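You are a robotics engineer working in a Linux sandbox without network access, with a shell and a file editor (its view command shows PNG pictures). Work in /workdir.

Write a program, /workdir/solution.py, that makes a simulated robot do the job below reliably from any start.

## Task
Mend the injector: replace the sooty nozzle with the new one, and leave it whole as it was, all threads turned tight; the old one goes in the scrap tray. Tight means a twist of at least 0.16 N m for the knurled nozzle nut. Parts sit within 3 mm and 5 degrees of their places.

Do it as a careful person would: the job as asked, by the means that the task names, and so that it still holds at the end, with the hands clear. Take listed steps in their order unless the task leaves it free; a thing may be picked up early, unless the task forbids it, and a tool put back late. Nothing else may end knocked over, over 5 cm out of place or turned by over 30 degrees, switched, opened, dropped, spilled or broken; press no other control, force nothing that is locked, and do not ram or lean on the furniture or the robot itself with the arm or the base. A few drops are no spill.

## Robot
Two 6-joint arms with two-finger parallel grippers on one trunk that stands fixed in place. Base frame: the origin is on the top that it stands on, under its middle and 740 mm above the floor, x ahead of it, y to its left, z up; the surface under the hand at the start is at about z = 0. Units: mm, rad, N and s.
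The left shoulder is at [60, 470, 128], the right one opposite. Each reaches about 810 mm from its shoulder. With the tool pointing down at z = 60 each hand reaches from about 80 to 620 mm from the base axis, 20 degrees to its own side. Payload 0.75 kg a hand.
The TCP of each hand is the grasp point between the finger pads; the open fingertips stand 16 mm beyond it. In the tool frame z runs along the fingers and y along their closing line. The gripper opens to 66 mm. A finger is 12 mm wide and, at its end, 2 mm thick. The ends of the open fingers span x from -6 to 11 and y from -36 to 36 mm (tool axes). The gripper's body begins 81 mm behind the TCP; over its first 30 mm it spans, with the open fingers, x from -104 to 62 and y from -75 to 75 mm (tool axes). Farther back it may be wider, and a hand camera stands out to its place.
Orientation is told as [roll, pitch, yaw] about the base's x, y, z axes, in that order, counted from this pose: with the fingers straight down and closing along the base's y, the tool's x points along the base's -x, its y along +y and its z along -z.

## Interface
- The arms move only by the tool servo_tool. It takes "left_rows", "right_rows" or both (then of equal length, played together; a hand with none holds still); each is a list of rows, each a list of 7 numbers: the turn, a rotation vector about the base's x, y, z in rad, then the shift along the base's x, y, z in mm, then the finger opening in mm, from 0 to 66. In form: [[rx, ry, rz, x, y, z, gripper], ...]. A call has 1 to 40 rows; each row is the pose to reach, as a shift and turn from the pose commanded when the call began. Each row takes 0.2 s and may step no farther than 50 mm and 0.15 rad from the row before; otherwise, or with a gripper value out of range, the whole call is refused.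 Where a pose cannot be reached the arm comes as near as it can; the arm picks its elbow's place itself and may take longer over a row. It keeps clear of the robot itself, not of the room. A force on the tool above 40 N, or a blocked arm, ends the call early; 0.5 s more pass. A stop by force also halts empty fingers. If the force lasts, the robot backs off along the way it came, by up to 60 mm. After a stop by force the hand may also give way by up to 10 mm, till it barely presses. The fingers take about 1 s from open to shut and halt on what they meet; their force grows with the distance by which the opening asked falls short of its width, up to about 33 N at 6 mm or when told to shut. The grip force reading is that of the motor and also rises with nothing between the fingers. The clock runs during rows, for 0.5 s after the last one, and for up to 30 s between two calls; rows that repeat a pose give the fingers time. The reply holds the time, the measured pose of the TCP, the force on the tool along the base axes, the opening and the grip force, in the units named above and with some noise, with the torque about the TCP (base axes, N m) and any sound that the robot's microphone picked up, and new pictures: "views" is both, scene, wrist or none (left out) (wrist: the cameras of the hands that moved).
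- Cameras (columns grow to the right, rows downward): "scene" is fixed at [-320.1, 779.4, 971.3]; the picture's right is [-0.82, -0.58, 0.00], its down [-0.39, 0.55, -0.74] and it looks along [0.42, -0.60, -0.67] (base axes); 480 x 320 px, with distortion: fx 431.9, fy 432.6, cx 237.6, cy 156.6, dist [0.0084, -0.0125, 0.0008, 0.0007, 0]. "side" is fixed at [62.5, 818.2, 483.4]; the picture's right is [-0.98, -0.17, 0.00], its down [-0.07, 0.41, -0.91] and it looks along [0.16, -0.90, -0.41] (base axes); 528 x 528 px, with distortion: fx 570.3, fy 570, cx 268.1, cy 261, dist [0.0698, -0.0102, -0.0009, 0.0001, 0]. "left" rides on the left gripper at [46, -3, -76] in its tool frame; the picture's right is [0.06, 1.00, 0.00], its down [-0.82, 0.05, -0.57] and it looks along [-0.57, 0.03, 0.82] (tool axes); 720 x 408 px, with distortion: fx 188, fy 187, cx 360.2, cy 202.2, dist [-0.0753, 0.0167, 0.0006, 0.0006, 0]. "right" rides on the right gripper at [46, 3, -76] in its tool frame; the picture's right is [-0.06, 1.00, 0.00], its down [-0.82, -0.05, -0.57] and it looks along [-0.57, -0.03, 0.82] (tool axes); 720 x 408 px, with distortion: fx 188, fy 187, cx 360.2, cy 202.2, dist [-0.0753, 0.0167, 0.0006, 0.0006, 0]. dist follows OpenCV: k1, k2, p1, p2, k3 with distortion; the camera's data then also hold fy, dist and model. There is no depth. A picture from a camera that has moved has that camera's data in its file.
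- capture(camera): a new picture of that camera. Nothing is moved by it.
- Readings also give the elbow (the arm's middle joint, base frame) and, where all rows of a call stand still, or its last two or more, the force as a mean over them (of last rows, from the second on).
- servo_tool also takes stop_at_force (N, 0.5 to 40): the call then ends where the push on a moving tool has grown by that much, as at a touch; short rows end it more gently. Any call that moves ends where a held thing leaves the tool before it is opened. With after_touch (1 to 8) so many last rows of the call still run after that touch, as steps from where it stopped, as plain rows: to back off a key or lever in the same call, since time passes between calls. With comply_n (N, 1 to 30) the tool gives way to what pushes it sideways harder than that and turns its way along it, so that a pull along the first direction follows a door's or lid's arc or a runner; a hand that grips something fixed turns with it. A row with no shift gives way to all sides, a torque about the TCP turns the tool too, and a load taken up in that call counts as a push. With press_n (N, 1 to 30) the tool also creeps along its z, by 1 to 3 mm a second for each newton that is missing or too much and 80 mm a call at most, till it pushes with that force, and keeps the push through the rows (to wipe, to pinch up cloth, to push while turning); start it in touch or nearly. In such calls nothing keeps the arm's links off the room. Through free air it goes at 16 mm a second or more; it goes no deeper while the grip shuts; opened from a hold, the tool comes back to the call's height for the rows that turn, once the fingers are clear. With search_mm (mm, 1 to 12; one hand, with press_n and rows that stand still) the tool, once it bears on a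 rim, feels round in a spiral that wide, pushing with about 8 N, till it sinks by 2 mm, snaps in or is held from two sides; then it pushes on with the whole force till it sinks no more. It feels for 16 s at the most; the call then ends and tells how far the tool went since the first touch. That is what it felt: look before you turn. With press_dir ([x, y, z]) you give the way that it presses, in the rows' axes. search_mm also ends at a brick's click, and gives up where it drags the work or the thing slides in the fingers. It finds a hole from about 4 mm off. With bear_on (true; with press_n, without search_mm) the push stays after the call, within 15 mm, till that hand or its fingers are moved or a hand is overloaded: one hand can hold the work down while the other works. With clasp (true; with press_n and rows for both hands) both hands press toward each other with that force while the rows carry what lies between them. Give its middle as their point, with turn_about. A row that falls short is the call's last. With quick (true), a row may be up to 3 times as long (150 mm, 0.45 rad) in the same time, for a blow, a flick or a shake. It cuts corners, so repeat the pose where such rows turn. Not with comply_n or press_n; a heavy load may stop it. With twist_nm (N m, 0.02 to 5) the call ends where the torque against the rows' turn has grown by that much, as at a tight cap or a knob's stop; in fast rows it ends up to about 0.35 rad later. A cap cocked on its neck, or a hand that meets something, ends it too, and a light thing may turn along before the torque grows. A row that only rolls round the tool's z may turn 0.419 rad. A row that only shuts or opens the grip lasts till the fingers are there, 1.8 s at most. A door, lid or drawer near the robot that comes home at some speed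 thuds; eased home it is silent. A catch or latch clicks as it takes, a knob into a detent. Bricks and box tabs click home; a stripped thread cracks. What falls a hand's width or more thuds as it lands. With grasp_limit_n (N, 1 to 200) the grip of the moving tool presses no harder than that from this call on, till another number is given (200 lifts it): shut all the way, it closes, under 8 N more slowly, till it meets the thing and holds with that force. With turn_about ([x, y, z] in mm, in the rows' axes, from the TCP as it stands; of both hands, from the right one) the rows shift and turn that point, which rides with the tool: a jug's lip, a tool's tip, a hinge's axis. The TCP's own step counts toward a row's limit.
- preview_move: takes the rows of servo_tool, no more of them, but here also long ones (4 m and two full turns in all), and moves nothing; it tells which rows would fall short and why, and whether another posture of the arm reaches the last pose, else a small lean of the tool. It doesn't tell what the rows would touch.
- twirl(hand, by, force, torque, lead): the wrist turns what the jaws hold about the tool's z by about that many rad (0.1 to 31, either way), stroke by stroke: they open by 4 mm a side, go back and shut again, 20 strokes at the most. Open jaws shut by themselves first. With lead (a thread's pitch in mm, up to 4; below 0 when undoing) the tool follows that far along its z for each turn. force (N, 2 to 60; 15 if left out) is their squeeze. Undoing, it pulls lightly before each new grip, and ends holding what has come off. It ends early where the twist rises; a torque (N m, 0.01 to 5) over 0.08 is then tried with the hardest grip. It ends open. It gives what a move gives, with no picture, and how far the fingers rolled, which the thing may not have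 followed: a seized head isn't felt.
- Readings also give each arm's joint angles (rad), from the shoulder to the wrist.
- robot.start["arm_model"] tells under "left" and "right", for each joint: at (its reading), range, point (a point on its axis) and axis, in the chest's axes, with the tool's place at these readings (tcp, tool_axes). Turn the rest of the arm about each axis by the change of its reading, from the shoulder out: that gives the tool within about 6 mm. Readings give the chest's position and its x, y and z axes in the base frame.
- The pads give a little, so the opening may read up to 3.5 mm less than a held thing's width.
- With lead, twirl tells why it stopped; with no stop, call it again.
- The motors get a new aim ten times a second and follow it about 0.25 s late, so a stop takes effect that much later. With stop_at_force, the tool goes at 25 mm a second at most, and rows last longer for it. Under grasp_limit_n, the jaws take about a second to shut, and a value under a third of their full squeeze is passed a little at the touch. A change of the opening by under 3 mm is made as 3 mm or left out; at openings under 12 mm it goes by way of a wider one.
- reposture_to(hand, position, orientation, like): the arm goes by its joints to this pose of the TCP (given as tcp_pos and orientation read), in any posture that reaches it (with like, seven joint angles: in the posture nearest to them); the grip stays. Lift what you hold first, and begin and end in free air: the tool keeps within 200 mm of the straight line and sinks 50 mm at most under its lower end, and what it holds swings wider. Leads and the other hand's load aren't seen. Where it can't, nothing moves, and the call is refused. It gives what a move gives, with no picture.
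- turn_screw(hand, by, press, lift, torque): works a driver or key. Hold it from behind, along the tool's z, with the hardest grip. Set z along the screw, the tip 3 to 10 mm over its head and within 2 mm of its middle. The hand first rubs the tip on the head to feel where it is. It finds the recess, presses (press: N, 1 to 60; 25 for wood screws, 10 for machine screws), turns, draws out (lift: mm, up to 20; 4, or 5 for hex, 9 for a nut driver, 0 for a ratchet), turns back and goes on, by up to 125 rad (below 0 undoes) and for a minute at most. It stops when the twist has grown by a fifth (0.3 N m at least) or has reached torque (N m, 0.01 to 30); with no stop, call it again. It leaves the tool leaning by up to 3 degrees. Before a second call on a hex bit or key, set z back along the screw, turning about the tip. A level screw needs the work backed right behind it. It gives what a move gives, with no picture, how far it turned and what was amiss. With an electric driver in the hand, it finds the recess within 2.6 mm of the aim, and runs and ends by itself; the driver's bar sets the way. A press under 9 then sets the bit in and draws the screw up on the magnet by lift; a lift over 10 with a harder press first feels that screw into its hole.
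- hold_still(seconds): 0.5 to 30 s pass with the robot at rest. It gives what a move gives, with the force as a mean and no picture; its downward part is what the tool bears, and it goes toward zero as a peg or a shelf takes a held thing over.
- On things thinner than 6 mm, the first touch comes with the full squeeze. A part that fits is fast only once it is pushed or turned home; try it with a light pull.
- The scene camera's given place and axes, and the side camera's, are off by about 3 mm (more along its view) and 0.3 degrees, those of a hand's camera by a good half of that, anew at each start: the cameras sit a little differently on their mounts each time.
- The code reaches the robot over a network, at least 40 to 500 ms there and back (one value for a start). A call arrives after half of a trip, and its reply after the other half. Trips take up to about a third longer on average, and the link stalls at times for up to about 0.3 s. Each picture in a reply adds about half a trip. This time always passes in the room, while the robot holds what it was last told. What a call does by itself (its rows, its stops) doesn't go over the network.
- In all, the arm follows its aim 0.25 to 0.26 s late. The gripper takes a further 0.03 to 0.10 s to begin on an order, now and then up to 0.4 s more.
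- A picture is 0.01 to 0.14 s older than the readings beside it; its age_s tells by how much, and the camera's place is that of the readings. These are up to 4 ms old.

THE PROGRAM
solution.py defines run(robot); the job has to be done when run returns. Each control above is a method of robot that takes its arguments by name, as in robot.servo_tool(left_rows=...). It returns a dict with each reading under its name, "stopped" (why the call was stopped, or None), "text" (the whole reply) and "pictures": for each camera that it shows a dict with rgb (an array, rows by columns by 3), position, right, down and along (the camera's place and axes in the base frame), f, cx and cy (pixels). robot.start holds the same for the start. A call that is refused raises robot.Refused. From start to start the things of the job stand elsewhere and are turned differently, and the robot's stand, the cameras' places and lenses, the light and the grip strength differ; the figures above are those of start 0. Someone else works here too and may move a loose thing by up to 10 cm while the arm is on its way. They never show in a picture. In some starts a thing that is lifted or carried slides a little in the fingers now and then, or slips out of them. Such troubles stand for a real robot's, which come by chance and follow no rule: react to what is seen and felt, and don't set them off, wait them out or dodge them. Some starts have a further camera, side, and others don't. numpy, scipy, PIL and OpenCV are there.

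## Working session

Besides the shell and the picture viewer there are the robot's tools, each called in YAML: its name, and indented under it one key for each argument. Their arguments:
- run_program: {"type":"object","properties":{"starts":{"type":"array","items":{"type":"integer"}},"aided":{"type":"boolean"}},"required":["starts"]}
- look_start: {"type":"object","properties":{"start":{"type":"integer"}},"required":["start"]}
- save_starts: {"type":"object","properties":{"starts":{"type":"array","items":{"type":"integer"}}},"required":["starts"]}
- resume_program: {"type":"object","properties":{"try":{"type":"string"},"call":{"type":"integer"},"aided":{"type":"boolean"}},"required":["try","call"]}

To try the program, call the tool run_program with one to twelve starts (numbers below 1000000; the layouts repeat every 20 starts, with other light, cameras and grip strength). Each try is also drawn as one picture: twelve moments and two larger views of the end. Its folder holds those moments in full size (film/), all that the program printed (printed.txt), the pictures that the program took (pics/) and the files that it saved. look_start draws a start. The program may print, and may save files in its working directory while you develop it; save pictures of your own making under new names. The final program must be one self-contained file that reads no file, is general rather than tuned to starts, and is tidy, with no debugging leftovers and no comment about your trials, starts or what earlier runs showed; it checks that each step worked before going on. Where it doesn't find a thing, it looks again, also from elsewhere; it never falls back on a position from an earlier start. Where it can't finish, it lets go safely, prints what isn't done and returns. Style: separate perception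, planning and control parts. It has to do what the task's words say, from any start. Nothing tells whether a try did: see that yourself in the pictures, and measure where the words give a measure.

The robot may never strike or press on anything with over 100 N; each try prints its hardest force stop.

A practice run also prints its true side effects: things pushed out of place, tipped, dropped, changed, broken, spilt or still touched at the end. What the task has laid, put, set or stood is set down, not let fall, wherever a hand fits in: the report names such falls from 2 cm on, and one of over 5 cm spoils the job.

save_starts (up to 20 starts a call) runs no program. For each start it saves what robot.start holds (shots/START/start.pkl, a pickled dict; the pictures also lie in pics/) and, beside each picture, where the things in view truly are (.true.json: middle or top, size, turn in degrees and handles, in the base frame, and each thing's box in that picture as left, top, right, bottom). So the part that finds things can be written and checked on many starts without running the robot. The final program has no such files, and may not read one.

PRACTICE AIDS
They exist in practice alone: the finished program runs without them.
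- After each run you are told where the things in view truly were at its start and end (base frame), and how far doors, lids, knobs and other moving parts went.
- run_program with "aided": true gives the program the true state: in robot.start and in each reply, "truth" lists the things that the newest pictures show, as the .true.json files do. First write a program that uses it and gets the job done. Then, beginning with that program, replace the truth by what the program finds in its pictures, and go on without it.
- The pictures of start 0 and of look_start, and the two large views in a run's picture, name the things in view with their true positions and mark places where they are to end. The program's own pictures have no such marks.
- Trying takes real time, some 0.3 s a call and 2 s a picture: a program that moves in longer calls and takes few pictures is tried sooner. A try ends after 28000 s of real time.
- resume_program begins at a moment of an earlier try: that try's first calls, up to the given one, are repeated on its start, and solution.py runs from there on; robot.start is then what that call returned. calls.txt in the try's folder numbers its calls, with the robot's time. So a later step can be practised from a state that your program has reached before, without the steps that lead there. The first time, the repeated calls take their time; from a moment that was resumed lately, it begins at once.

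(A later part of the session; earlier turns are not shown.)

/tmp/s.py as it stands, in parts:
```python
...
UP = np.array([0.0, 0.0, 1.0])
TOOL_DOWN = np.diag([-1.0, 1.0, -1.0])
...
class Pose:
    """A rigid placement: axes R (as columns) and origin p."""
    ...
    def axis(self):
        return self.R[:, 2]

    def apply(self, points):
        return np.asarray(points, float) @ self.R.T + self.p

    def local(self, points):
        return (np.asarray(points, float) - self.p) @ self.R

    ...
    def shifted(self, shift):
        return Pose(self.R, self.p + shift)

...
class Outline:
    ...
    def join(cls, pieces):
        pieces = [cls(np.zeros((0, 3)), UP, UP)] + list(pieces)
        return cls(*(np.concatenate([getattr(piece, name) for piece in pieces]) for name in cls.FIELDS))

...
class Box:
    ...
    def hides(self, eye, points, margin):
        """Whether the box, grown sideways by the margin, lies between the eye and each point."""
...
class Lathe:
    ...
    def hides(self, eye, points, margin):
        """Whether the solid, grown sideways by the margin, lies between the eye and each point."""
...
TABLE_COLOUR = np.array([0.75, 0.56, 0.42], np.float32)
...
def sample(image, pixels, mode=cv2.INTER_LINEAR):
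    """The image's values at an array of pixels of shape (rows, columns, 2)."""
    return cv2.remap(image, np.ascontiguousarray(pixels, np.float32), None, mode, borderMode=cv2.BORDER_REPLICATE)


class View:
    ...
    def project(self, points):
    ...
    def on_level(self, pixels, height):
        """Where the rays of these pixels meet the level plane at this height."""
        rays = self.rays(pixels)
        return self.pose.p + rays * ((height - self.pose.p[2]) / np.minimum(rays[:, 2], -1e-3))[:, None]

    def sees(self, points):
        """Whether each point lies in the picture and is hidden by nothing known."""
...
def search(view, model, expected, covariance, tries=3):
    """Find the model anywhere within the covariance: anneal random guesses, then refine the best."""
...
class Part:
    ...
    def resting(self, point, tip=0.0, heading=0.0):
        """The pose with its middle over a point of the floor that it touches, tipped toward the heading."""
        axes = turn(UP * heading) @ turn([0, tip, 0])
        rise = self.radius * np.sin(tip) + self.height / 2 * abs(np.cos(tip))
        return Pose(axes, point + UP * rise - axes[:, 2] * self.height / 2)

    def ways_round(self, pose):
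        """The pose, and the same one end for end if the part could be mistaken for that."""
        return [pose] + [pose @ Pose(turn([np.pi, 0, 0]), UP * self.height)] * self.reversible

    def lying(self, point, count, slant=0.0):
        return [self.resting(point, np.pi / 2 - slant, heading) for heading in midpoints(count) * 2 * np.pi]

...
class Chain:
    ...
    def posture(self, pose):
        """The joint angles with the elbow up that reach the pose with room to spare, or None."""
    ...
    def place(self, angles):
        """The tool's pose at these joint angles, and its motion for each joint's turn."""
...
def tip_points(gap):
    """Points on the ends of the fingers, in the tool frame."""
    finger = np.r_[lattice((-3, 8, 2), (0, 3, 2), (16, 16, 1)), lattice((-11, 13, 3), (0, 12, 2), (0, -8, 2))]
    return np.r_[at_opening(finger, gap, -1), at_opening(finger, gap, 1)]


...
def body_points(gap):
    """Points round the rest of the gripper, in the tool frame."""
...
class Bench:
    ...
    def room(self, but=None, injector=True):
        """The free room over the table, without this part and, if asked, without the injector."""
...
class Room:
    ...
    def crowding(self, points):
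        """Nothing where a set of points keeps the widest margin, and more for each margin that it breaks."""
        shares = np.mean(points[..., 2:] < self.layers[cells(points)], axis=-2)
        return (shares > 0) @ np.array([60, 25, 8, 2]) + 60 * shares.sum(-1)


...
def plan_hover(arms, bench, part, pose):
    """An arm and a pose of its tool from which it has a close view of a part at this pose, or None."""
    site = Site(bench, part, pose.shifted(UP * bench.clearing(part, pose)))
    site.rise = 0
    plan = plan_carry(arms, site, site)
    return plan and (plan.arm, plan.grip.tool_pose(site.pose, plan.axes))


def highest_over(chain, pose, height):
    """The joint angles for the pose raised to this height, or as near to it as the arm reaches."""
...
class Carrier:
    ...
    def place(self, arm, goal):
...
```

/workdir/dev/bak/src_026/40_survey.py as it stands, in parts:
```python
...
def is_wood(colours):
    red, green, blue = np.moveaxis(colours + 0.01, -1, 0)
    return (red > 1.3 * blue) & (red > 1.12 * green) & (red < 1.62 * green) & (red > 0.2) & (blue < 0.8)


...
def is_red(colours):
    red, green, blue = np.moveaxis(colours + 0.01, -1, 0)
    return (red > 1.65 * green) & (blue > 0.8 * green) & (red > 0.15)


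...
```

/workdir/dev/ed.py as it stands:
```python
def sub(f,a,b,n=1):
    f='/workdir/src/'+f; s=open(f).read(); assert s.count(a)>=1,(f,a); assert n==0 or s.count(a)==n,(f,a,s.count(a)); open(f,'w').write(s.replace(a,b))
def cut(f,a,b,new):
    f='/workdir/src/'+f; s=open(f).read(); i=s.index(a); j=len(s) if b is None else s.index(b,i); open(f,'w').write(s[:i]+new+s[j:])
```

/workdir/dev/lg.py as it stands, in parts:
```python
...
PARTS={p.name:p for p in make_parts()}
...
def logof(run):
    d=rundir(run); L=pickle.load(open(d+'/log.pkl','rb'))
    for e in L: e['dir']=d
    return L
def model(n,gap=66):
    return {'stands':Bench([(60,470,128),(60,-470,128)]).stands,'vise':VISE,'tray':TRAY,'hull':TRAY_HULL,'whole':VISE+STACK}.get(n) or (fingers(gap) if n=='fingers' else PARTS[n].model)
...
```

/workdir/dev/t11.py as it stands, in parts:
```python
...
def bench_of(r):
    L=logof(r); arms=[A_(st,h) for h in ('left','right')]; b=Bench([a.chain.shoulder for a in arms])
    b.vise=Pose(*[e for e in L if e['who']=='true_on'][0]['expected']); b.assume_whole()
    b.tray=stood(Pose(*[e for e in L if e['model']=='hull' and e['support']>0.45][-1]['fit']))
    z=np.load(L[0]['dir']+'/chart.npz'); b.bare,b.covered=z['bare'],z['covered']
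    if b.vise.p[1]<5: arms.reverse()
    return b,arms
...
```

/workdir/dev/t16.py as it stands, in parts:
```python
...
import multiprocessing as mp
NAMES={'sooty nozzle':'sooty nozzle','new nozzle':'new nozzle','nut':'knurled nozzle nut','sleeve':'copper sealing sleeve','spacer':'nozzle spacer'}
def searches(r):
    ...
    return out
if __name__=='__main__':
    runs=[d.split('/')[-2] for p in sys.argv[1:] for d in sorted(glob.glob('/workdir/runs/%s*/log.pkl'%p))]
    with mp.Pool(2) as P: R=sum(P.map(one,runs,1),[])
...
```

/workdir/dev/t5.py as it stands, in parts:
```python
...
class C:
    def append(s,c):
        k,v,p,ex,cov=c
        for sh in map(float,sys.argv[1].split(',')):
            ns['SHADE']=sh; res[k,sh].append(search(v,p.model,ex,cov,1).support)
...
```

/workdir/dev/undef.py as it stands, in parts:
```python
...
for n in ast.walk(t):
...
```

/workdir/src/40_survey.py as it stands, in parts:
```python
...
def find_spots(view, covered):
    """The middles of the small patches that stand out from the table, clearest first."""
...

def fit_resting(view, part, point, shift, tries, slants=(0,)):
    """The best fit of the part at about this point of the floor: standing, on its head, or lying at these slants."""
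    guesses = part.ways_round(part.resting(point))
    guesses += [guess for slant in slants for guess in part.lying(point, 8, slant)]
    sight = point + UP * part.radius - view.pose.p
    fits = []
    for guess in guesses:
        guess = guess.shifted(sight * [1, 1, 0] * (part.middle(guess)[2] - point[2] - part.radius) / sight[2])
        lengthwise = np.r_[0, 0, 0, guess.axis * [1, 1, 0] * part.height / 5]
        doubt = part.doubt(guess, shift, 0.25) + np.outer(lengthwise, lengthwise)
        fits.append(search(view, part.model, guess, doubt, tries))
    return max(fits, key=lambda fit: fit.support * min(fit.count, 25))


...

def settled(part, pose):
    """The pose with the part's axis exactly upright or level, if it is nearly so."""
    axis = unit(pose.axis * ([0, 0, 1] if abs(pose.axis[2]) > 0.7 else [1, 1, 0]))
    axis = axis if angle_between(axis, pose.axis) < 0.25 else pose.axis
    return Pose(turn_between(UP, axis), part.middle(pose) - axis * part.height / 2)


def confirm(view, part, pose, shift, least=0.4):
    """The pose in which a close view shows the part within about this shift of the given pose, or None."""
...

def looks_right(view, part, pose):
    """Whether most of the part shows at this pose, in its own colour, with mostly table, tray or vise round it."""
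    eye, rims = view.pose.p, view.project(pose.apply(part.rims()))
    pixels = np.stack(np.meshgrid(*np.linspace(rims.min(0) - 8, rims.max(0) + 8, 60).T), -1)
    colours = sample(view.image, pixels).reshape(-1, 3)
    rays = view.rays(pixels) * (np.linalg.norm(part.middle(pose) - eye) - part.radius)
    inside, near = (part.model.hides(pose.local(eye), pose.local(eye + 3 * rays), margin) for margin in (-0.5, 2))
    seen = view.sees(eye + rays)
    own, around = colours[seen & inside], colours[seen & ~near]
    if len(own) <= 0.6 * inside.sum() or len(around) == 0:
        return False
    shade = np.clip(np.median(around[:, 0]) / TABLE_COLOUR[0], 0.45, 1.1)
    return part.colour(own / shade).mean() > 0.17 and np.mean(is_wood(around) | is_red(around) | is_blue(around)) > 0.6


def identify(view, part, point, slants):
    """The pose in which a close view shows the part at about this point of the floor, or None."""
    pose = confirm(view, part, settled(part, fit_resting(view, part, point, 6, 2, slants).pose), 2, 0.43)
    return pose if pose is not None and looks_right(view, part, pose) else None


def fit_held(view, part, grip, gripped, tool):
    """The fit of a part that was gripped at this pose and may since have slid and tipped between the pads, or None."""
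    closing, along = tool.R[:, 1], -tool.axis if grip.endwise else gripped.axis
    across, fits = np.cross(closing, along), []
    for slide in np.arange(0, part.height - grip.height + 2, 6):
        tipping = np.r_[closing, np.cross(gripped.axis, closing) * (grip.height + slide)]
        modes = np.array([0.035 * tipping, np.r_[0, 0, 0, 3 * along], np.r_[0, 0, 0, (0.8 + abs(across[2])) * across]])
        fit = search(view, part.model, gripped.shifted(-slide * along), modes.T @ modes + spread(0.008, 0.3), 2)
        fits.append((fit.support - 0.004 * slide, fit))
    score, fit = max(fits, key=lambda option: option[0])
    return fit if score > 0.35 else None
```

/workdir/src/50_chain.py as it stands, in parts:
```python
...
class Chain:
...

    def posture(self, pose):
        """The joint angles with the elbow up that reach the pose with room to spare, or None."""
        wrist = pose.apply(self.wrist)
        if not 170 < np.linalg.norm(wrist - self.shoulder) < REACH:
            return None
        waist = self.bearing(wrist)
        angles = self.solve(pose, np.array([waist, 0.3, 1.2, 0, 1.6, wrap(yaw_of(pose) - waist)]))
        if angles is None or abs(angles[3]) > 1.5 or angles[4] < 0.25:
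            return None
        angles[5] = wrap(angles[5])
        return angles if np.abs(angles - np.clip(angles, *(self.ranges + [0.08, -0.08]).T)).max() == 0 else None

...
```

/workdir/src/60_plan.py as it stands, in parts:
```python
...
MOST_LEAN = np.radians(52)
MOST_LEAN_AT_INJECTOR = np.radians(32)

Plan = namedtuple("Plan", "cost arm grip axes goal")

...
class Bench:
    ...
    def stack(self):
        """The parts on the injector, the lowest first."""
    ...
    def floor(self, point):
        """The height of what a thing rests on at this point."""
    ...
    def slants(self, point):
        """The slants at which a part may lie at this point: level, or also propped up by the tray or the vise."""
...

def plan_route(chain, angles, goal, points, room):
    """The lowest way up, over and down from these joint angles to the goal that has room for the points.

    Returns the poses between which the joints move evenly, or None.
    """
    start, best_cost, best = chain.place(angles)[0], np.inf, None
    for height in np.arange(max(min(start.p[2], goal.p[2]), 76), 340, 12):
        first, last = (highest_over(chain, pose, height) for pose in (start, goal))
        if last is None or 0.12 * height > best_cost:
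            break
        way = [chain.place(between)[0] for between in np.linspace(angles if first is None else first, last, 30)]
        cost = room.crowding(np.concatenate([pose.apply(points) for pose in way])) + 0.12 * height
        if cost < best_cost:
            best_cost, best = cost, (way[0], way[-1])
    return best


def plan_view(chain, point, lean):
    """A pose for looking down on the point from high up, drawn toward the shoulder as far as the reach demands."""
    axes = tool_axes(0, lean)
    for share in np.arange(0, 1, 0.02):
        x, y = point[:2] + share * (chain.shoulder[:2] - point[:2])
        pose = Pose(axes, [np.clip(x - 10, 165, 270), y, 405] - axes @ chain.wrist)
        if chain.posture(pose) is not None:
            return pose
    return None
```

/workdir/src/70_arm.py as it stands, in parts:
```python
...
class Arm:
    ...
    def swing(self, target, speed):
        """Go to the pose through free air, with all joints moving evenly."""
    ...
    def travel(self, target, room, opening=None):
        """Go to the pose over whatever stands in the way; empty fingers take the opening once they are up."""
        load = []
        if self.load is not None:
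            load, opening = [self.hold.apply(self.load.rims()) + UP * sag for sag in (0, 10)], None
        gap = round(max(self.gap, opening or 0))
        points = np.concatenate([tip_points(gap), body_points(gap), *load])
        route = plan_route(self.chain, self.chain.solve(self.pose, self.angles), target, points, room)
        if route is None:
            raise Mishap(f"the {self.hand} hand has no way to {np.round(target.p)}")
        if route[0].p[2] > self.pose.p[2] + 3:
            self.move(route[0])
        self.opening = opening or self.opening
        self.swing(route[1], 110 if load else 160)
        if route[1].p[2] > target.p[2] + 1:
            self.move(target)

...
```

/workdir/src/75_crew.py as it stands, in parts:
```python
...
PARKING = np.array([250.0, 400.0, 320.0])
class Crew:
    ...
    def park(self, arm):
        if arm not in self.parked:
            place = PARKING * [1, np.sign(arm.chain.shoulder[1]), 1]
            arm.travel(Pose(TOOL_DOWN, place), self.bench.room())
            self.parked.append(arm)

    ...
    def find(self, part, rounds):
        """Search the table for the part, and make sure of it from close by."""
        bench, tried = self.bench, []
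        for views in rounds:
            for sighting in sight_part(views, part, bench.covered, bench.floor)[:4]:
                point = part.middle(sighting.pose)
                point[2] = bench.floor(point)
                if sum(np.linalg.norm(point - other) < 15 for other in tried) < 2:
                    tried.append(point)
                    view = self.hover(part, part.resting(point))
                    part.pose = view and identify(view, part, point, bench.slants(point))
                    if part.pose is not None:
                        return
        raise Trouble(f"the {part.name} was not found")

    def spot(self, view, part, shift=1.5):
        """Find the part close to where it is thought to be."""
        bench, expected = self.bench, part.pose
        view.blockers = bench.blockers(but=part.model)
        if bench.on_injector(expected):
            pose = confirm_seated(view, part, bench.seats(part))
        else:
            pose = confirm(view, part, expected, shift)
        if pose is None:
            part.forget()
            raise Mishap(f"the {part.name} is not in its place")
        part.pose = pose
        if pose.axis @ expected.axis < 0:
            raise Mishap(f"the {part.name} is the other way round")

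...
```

```bash
cd /workdir/dev; python3 - <<'E'
from t11 import *
b,arms=bench_of('029_start208'); L=logof('029_start208'); e=L[274]; T=Pose(*e['cam'])@Pose(*e['tool'][:2])
arm,goal=plan_hover(arms,b,b.new,b.new.resting(np.array([322.9,-72.8,0])))
ch=arm.chain; a=ch.posture(T); pts=np.concatenate([tip_points(66),body_points(66)]); room=b.room()
for h in np.arange(85,340,24):
    f,l=(highest_over(ch,p,h) for p in (T,goal)); way=[ch.place(x)[0] for x in np.linspace(f,l,30)]
    print(h,way[0].p[2].round(),way[-1].p[2].round(),room.crowding(np.array([w.apply(pts) for w in way])).round().astype(int))
E
```

```text
85 91.0 85.0 [  3  12  39  41  42 103 103 103 104 109 118 123 119 109  40  12  12  12  11   3  11  12  11   2   0   0   0   0   3   5]
109 109.0 109.0 [  3  12  39  41  42 103 104 103 103 106 111 114 110  42   4   2   0   0   0   0   2  11   2   0   0   0   0   0   2   3]
133 133.0 109.0 [  3  12  38  41  42 103 103 103 102 104 106 107 105  15   3   2   0   0   0   0   2  11   2   0   0   0   0   0   2   3]
157 157.0 109.0 [  3  12  38  40  42 103 103 102 102 102 102 102  41  13   3   2   0   0   0   0   0   2   2   0   0   0   0   0   0   3]
181 181.0 109.0 [  3  12  38  40  42 103 103 102 102 101 100  40  39  12   3   2   0   0   0   0   0   0   0   0   0   0   0   0   0   3]
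205 205.0 109.0 [  3  12  38  40  42 102 103 102 102 101 100  39  38  12   3   2   0   0   0   0   0   0   0   0   0   0   0   0   0   3]
229 229.0 109.0 [  3  12  38  40  42 102 102 102 102 101 100  39  38  12  11   2   0   0   0   0   0   0   0   0   0   0   0   0   0   3]
253 253.0 109.0 [  3  12  38  40  42 102 102 102 102 101  99  39  38  12   3   2   0   0   0   0   0   0   0   0   0   0   0   0   0   3]
277 277.0 109.0 [  3  12  38  40  42 103 102 102 102 100  99  39  38  12   3   2   0   0   0   0   0   0   0   0   0   0   0   0   0   3]
301 301.0 109.0 [  3  12  38  40  42 103 103 102 102 100  99  39  38  12   3   2   0   0   0   0   0   0   0   0   0   0   0   0   0   3]
325 325.0 109.0 [  3  12  38  40  42 103 103 102 101 100 100  39  38  12   3   2   0   0   0   0   0   0   0   0   0   0   0   0   0   3]
```

```bash
cd /workdir; python3 - <<'E'
import sys; sys.path.insert(0,'/workdir/dev')
from ed import *
cut('60_plan.py','def plan_route(','def plan_view(','''def plan_route(chain, angles, goal, points, room):
    """The lowest way up, over and down from these joint angles to the goal that has room for the points.

    If the direct way has none, it leads by the hub, and the wrist rolls there.
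    Returns the poses between which the joints move evenly, or None.
    """
    start, best_cost, best = chain.place(angles)[0], np.inf, None
    hub = chain.posture(Pose(TOOL_DOWN, chain.on_own_side(HUB)))[:5]
    for height in np.arange(max(min(start.p[2], goal.p[2]), 76), 340, 12):
        first, last = (highest_over(chain, pose, height) for pose in (start, goal))
        if last is None or 0.12 * height > best_cost:
            break
        first = angles if first is None else first
        for stops in ([first, last], [first, np.r_[hub, first[5]], np.r_[hub, last[5]], last]):
            cost = 0.12 * height + 15 * (len(stops) - 2)
            if cost < best_cost:
                way = np.linspace(stops[:-1], stops[1:], 30).reshape(-1, 6)
                crowding = room.crowding(np.array([chain.place(between)[0].apply(points) for between in way]))
                cost += crowding.max() + 0.1 * crowding.sum()
            if cost < best_cost:
                best_cost, best = cost, [chain.place(stop)[0] for stop in stops]
    return best


''')
sub('60_plan.py','''MOST_LEAN_AT_INJECTOR = np.radians(32)
''','''MOST_LEAN_AT_INJECTOR = np.radians(32)
HUB = np.array([210.0, 200.0, 230.0])  # a place of the left hand with room all round it
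''')
sub('50_chain.py','''    def posture(self''','''    def on_own_side(self, point):
        """A point that is given for the left arm, mirrored if this is the right one."""
        return point * [1, np.sign(self.shoulder[1]), 1]

    def posture(self''')
sub('75_crew.py','''            place = PARKING * [1, np.sign(arm.chain.shoulder[1]), 1]
            arm.travel(Pose(TOOL_DOWN, place), self.bench.room())
''','''            arm.travel(Pose(TOOL_DOWN, arm.chain.on_own_side(PARKING)), self.bench.room())
''')
sub('70_arm.py','''        self.swing(route[1], 110 if load else 160)
        if route[1].p[2] > target.p[2] + 1:''','''        for stop in route[1:]:
            self.swing(stop, 110 if load else 160)
        if route[-1].p[2] > target.p[2] + 1:''')
cut('40_survey.py','def fit_resting(','def settled(','''def appearance(view, part, pose):
    """Whether most of the part shows at this pose in its own colour, and how much round it is neither table nor known."""
    eye, rims = view.pose.p, view.project(pose.apply(part.rims()))
    pixels = np.stack(np.meshgrid(*np.linspace(rims.min(0) - 8, rims.max(0) + 8, 60).T), -1)
    colours = sample(view.image, pixels).reshape(-1, 3)
    rays = view.rays(pixels) * (np.linalg.norm(part.middle(pose) - eye) - part.radius)
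    inside, near = (part.model.hides(pose.local(eye), pose.local(eye + 3 * rays), margin) for margin in (-0.5, 2))
    seen = view.sees(eye + rays)
    own, around = seen & inside, seen & ~near
    if own.sum() <= 0.55 * inside.sum() or not around.any():
        return False, 1.0
    shade = np.clip(np.median(colours[around, 0]) / TABLE_COLOUR[0], 0.45, 1.1)
    foreign = view.sees(view.on_level(pixels, 0)) & ~is_wood(colours) & ~is_red(colours)
    red = is_red(colours[own] / shade) & (colours[own, 0] > 0.25 * shade)
    return part.colour(colours[own] / shade).mean() > 0.17 and red.mean() < 0.15, foreign[around].mean()


def credit(fit):
    """How much speaks for the fit of a resting part. One that stands has less freedom to fit by chance."""
    return (fit.support + 0.1 * (abs(fit.pose.axis[2]) > 0.9)) * min(fit.count / 25, 1)


def fit_resting(view, part, point, shift, tries, slants=(0,)):
    """The best fit of the part at about this point of the floor: standing, on its head, or lying at these slants."""
    guesses = part.ways_round(part.resting(point))
    guesses += [guess for slant in slants for guess in part.lying(point, 8, slant)]
    sight = point + UP * part.radius - view.pose.p
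    fits = []
    for guess in guesses:
        guess = guess.shifted(sight * [1, 1, 0] * (part.middle(guess)[2] - point[2] - part.radius) / sight[2])
        lengthwise = np.r_[0, 0, 0, guess.axis * [1, 1, 0] * part.height / 5]
        doubt = part.doubt(guess, shift, 0.25) + np.outer(lengthwise, lengthwise)
        fits.append(search(view, part.model, guess, doubt, tries))
    return max(fits, key=credit)


def sight_part(views, part, covered, floor):
    """The places at which the part's middle may be, judging by the spots in the views, the most likely first."""
    sightings = []
    for index, view in enumerate(views):
        for middle in find_spots(view, covered)[:7]:
            level = floor(view.on_level(middle, part.radius)[0])
            fit = fit_resting(view, part, view.on_level(middle, level + part.radius)[0] - UP * part.radius, 5, 1)
            right, foreign = appearance(view, part, fit.pose)
            weight = credit(fit) - 0.25 - 0.5 * foreign
            if right and weight > 0:
                sightings.append((weight, index, part.middle(fit.pose)))
    places = []
    for weight, index, point in sorted(sightings, key=lambda sighting: -sighting[0]):
        near = [votes for first, votes in places if np.linalg.norm(first - point) < 18]
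        near[0].setdefault(index, weight) if near else places.append((point, {index: weight}))
    return [point for point, _ in sorted(places, key=lambda place: -sum(place[1].values()))]


''')
cut('40_survey.py','def looks_right(','def fit_held(','''def identify(view, part, point, slants):
    """The pose in which a close view shows the part at about this point of the floor, or None."""
    pose = confirm(view, part, settled(part, fit_resting(view, part, point, 6, 2, slants).pose), 2, 0.43)
    right, foreign = (False, 1.0) if pose is None else appearance(view, part, pose)
    return pose if right and foreign < 0.3 else None


''')
sub('75_crew.py','''            for sighting in sight_part(views, part, bench.covered, bench.floor)[:4]:
                point = part.middle(sighting.pose)
                point[2]''','''            for point in sight_part(views, part, bench.covered, bench.floor)[:3]:
                point[2]''')
E
cd dev; cat > t17.py <<'E'
from t16 import *
def one(r):
    out=[]
    for i,B,q,views,p,tilt in searches(r):
        d=[np.linalg.norm((x-p)[:2]) for x in sight_part(views,q,B.covered,B.floor)]
        k=[j for j,x in enumerate(d) if x<22]
        out.append('%s:%s%s %s/%d'%(r[2:].replace('_start',':'),q.name[:3],'L'*(tilt>20),'%d(%.0f)'%(k[0],d[k[0]]) if k else 'NONE',len(d)))
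    return out
if __name__=='__main__':
    runs=[d.split('/')[-2] for p in sys.argv[1:] for d in sorted(glob.glob('/workdir/runs/%s*/log.pkl'%p))]
    with mp.Pool(2) as P: print(' | '.join(sum(P.map(one,runs,1),[])))
E
cat > t15.py <<'E'
from lg import *
NAMES={'sooty nozzle':'sooty nozzle','new nozzle':'new nozzle','nut':'knurled nozzle nut','sleeve':'copper sealing sleeve','spacer':'nozzle spacer'}
res={}
for d in sorted(glob.glob('/workdir/runs/0[23][0-9]_*/log.pkl')):
    r=d.split('/')[-2]; L=logof(r); V=None
    for i,e in enumerate(L):
        if e['truth'] is None or e['who'] not in('spot','identify') or e['expected'][1][2]>60: continue
        q=PARTS[e['model']]; t=[x for x in e['truth'] if x['name']==NAMES[e['model']]]; P=Pose(*e['fit'])
        if e['support']>0.43 and (e['who']=='identify' or i%3==0):
            true=bool(t) and np.linalg.norm(q.middle(P)-t[0]['centre'])<30
            ok,f=appearance(view(e),q,P); res.setdefault((q.name,bool(true),bool(ok and f<0.3)),[]).append('%s#%d:%.2f'%(r[2:].replace('_start',':'),i,f))
for k,v in sorted(res.items()): print(k,len(v),' '.join(v) if k[1]!=k[2] else ' '.join(x for x in v if x[-4:]>'0.15' and x[-4:]<'0.45'))
E
export OMP_NUM_THREADS=1; python3 t15.py; time python3 t17.py 027 028 029
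```

```text
('new nozzle', False, False) 34 8:67#1702:0.19 8:67#2001:0.16 8:67#2288:0.20 8:67#2575:0.21
('new nozzle', False, True) 7 3:60#1499:0.02 3:60#1506:0.02 8:67#4404:0.00 8:67#4686:0.03 8:67#4970:0.02 8:67#5252:0.03 8:67#5259:0.16
('new nozzle', True, True) 89 8:64#3032:0.16
('nut', False, False) 1 
('nut', True, True) 51 3:60#778:0.17 3:60#1830:0.22
('sleeve', False, False) 3 8:66#515:0.41
('sleeve', True, True) 49 7:125#279:0.19 9:205#396:0.23 9:207#378:0.17
('sooty nozzle', False, False) 6 8:65#785:0.42
('sooty nozzle', True, False) 1 9:202#375:0.00
('sooty nozzle', True, True) 28 
7:120:new 0(0)/7 | 7:121:new 0(3)/13 | 7:122:new 0(2)/9 | 7:122:sle 0(3)/2 | 7:123:new 0(0)/10 | 7:125:new 0(5)/6 | 7:126:new 0(3)/8 | 7:128:new 0(0)/16 | 7:128:nut 0(0)/4 | 7:129:new 0(4)/2 | 7:129:nut 0(1)/2 | 8:64:new 0(1)/4 | 8:64:nutL 0(2)/4 | 8:64:sooL 0(2)/5 | 8:64:newL 0(1)/7 | 8:64:newL 0(0)/5 | 8:65:new 0(2)/9 | 8:65:nutL 0(8)/8 | 8:65:sooL NONE/2 | 8:66:new 0(0)/8 | 8:66:sleL 1(11)/3 | 8:66:nutL 0(1)/6 | 8:66:sooL 0(1)/2 | 8:66:sooL 0(1)/2 | 8:66:newL 0(7)/6 | 8:67:new 0(2)/7 | 8:67:nutL 0(4)/5 | 8:67:sooL 0(1)/6 | 9:200:new 0(0)/10 | 9:201:new 0(3)/4 | 9:202:new 0(2)/10 | 9:203:new 0(1)/7 | 9:204:new 0(0)/4 | 9:204:sle 0(6)/1 | 9:205:new 0(2)/12 | 9:206:new 0(1)/11 | 9:207:new 0(2)/9 | 9:208:new 0(6)/8 | 9:209:new 0(1)/9
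real	3m29.141s
user	6m54.736s
sys	0m0.773s
```

```bash
cd /workdir; ls; wc -l src/*.py; cat mk.sh; cat src/*.py > /tmp/s.py; python3 dev/undef.py /tmp/s.py; awk 'length>120{print FILENAME": "FNR": "length}' src/*.py
```

```text
__pycache__
dev
mk.sh
pics
runs
shots
show.py
solution.py
src
start0
v
   106 src/00_head.py
   215 src/10_shapes.py
   184 src/20_view.py
   188 src/30_things.py
   218 src/40_survey.py
    72 src/50_chain.py
   300 src/60_plan.py
   388 src/70_arm.py
   204 src/75_crew.py
   325 src/80_job.py
  2200 total
#!/bin/bash
# usage: mk.sh [dev] [dev/extra.py]
if [ -n "$1" ]; then cat src/*.py dev/rec.py $2 > solution.py; else cat src/*.py > solution.py; fi
python3 -m py_compile solution.py && wc -l solution.py
undefined {}
unused ['run']
long [820]
src/40_survey.py: 127: 122
```

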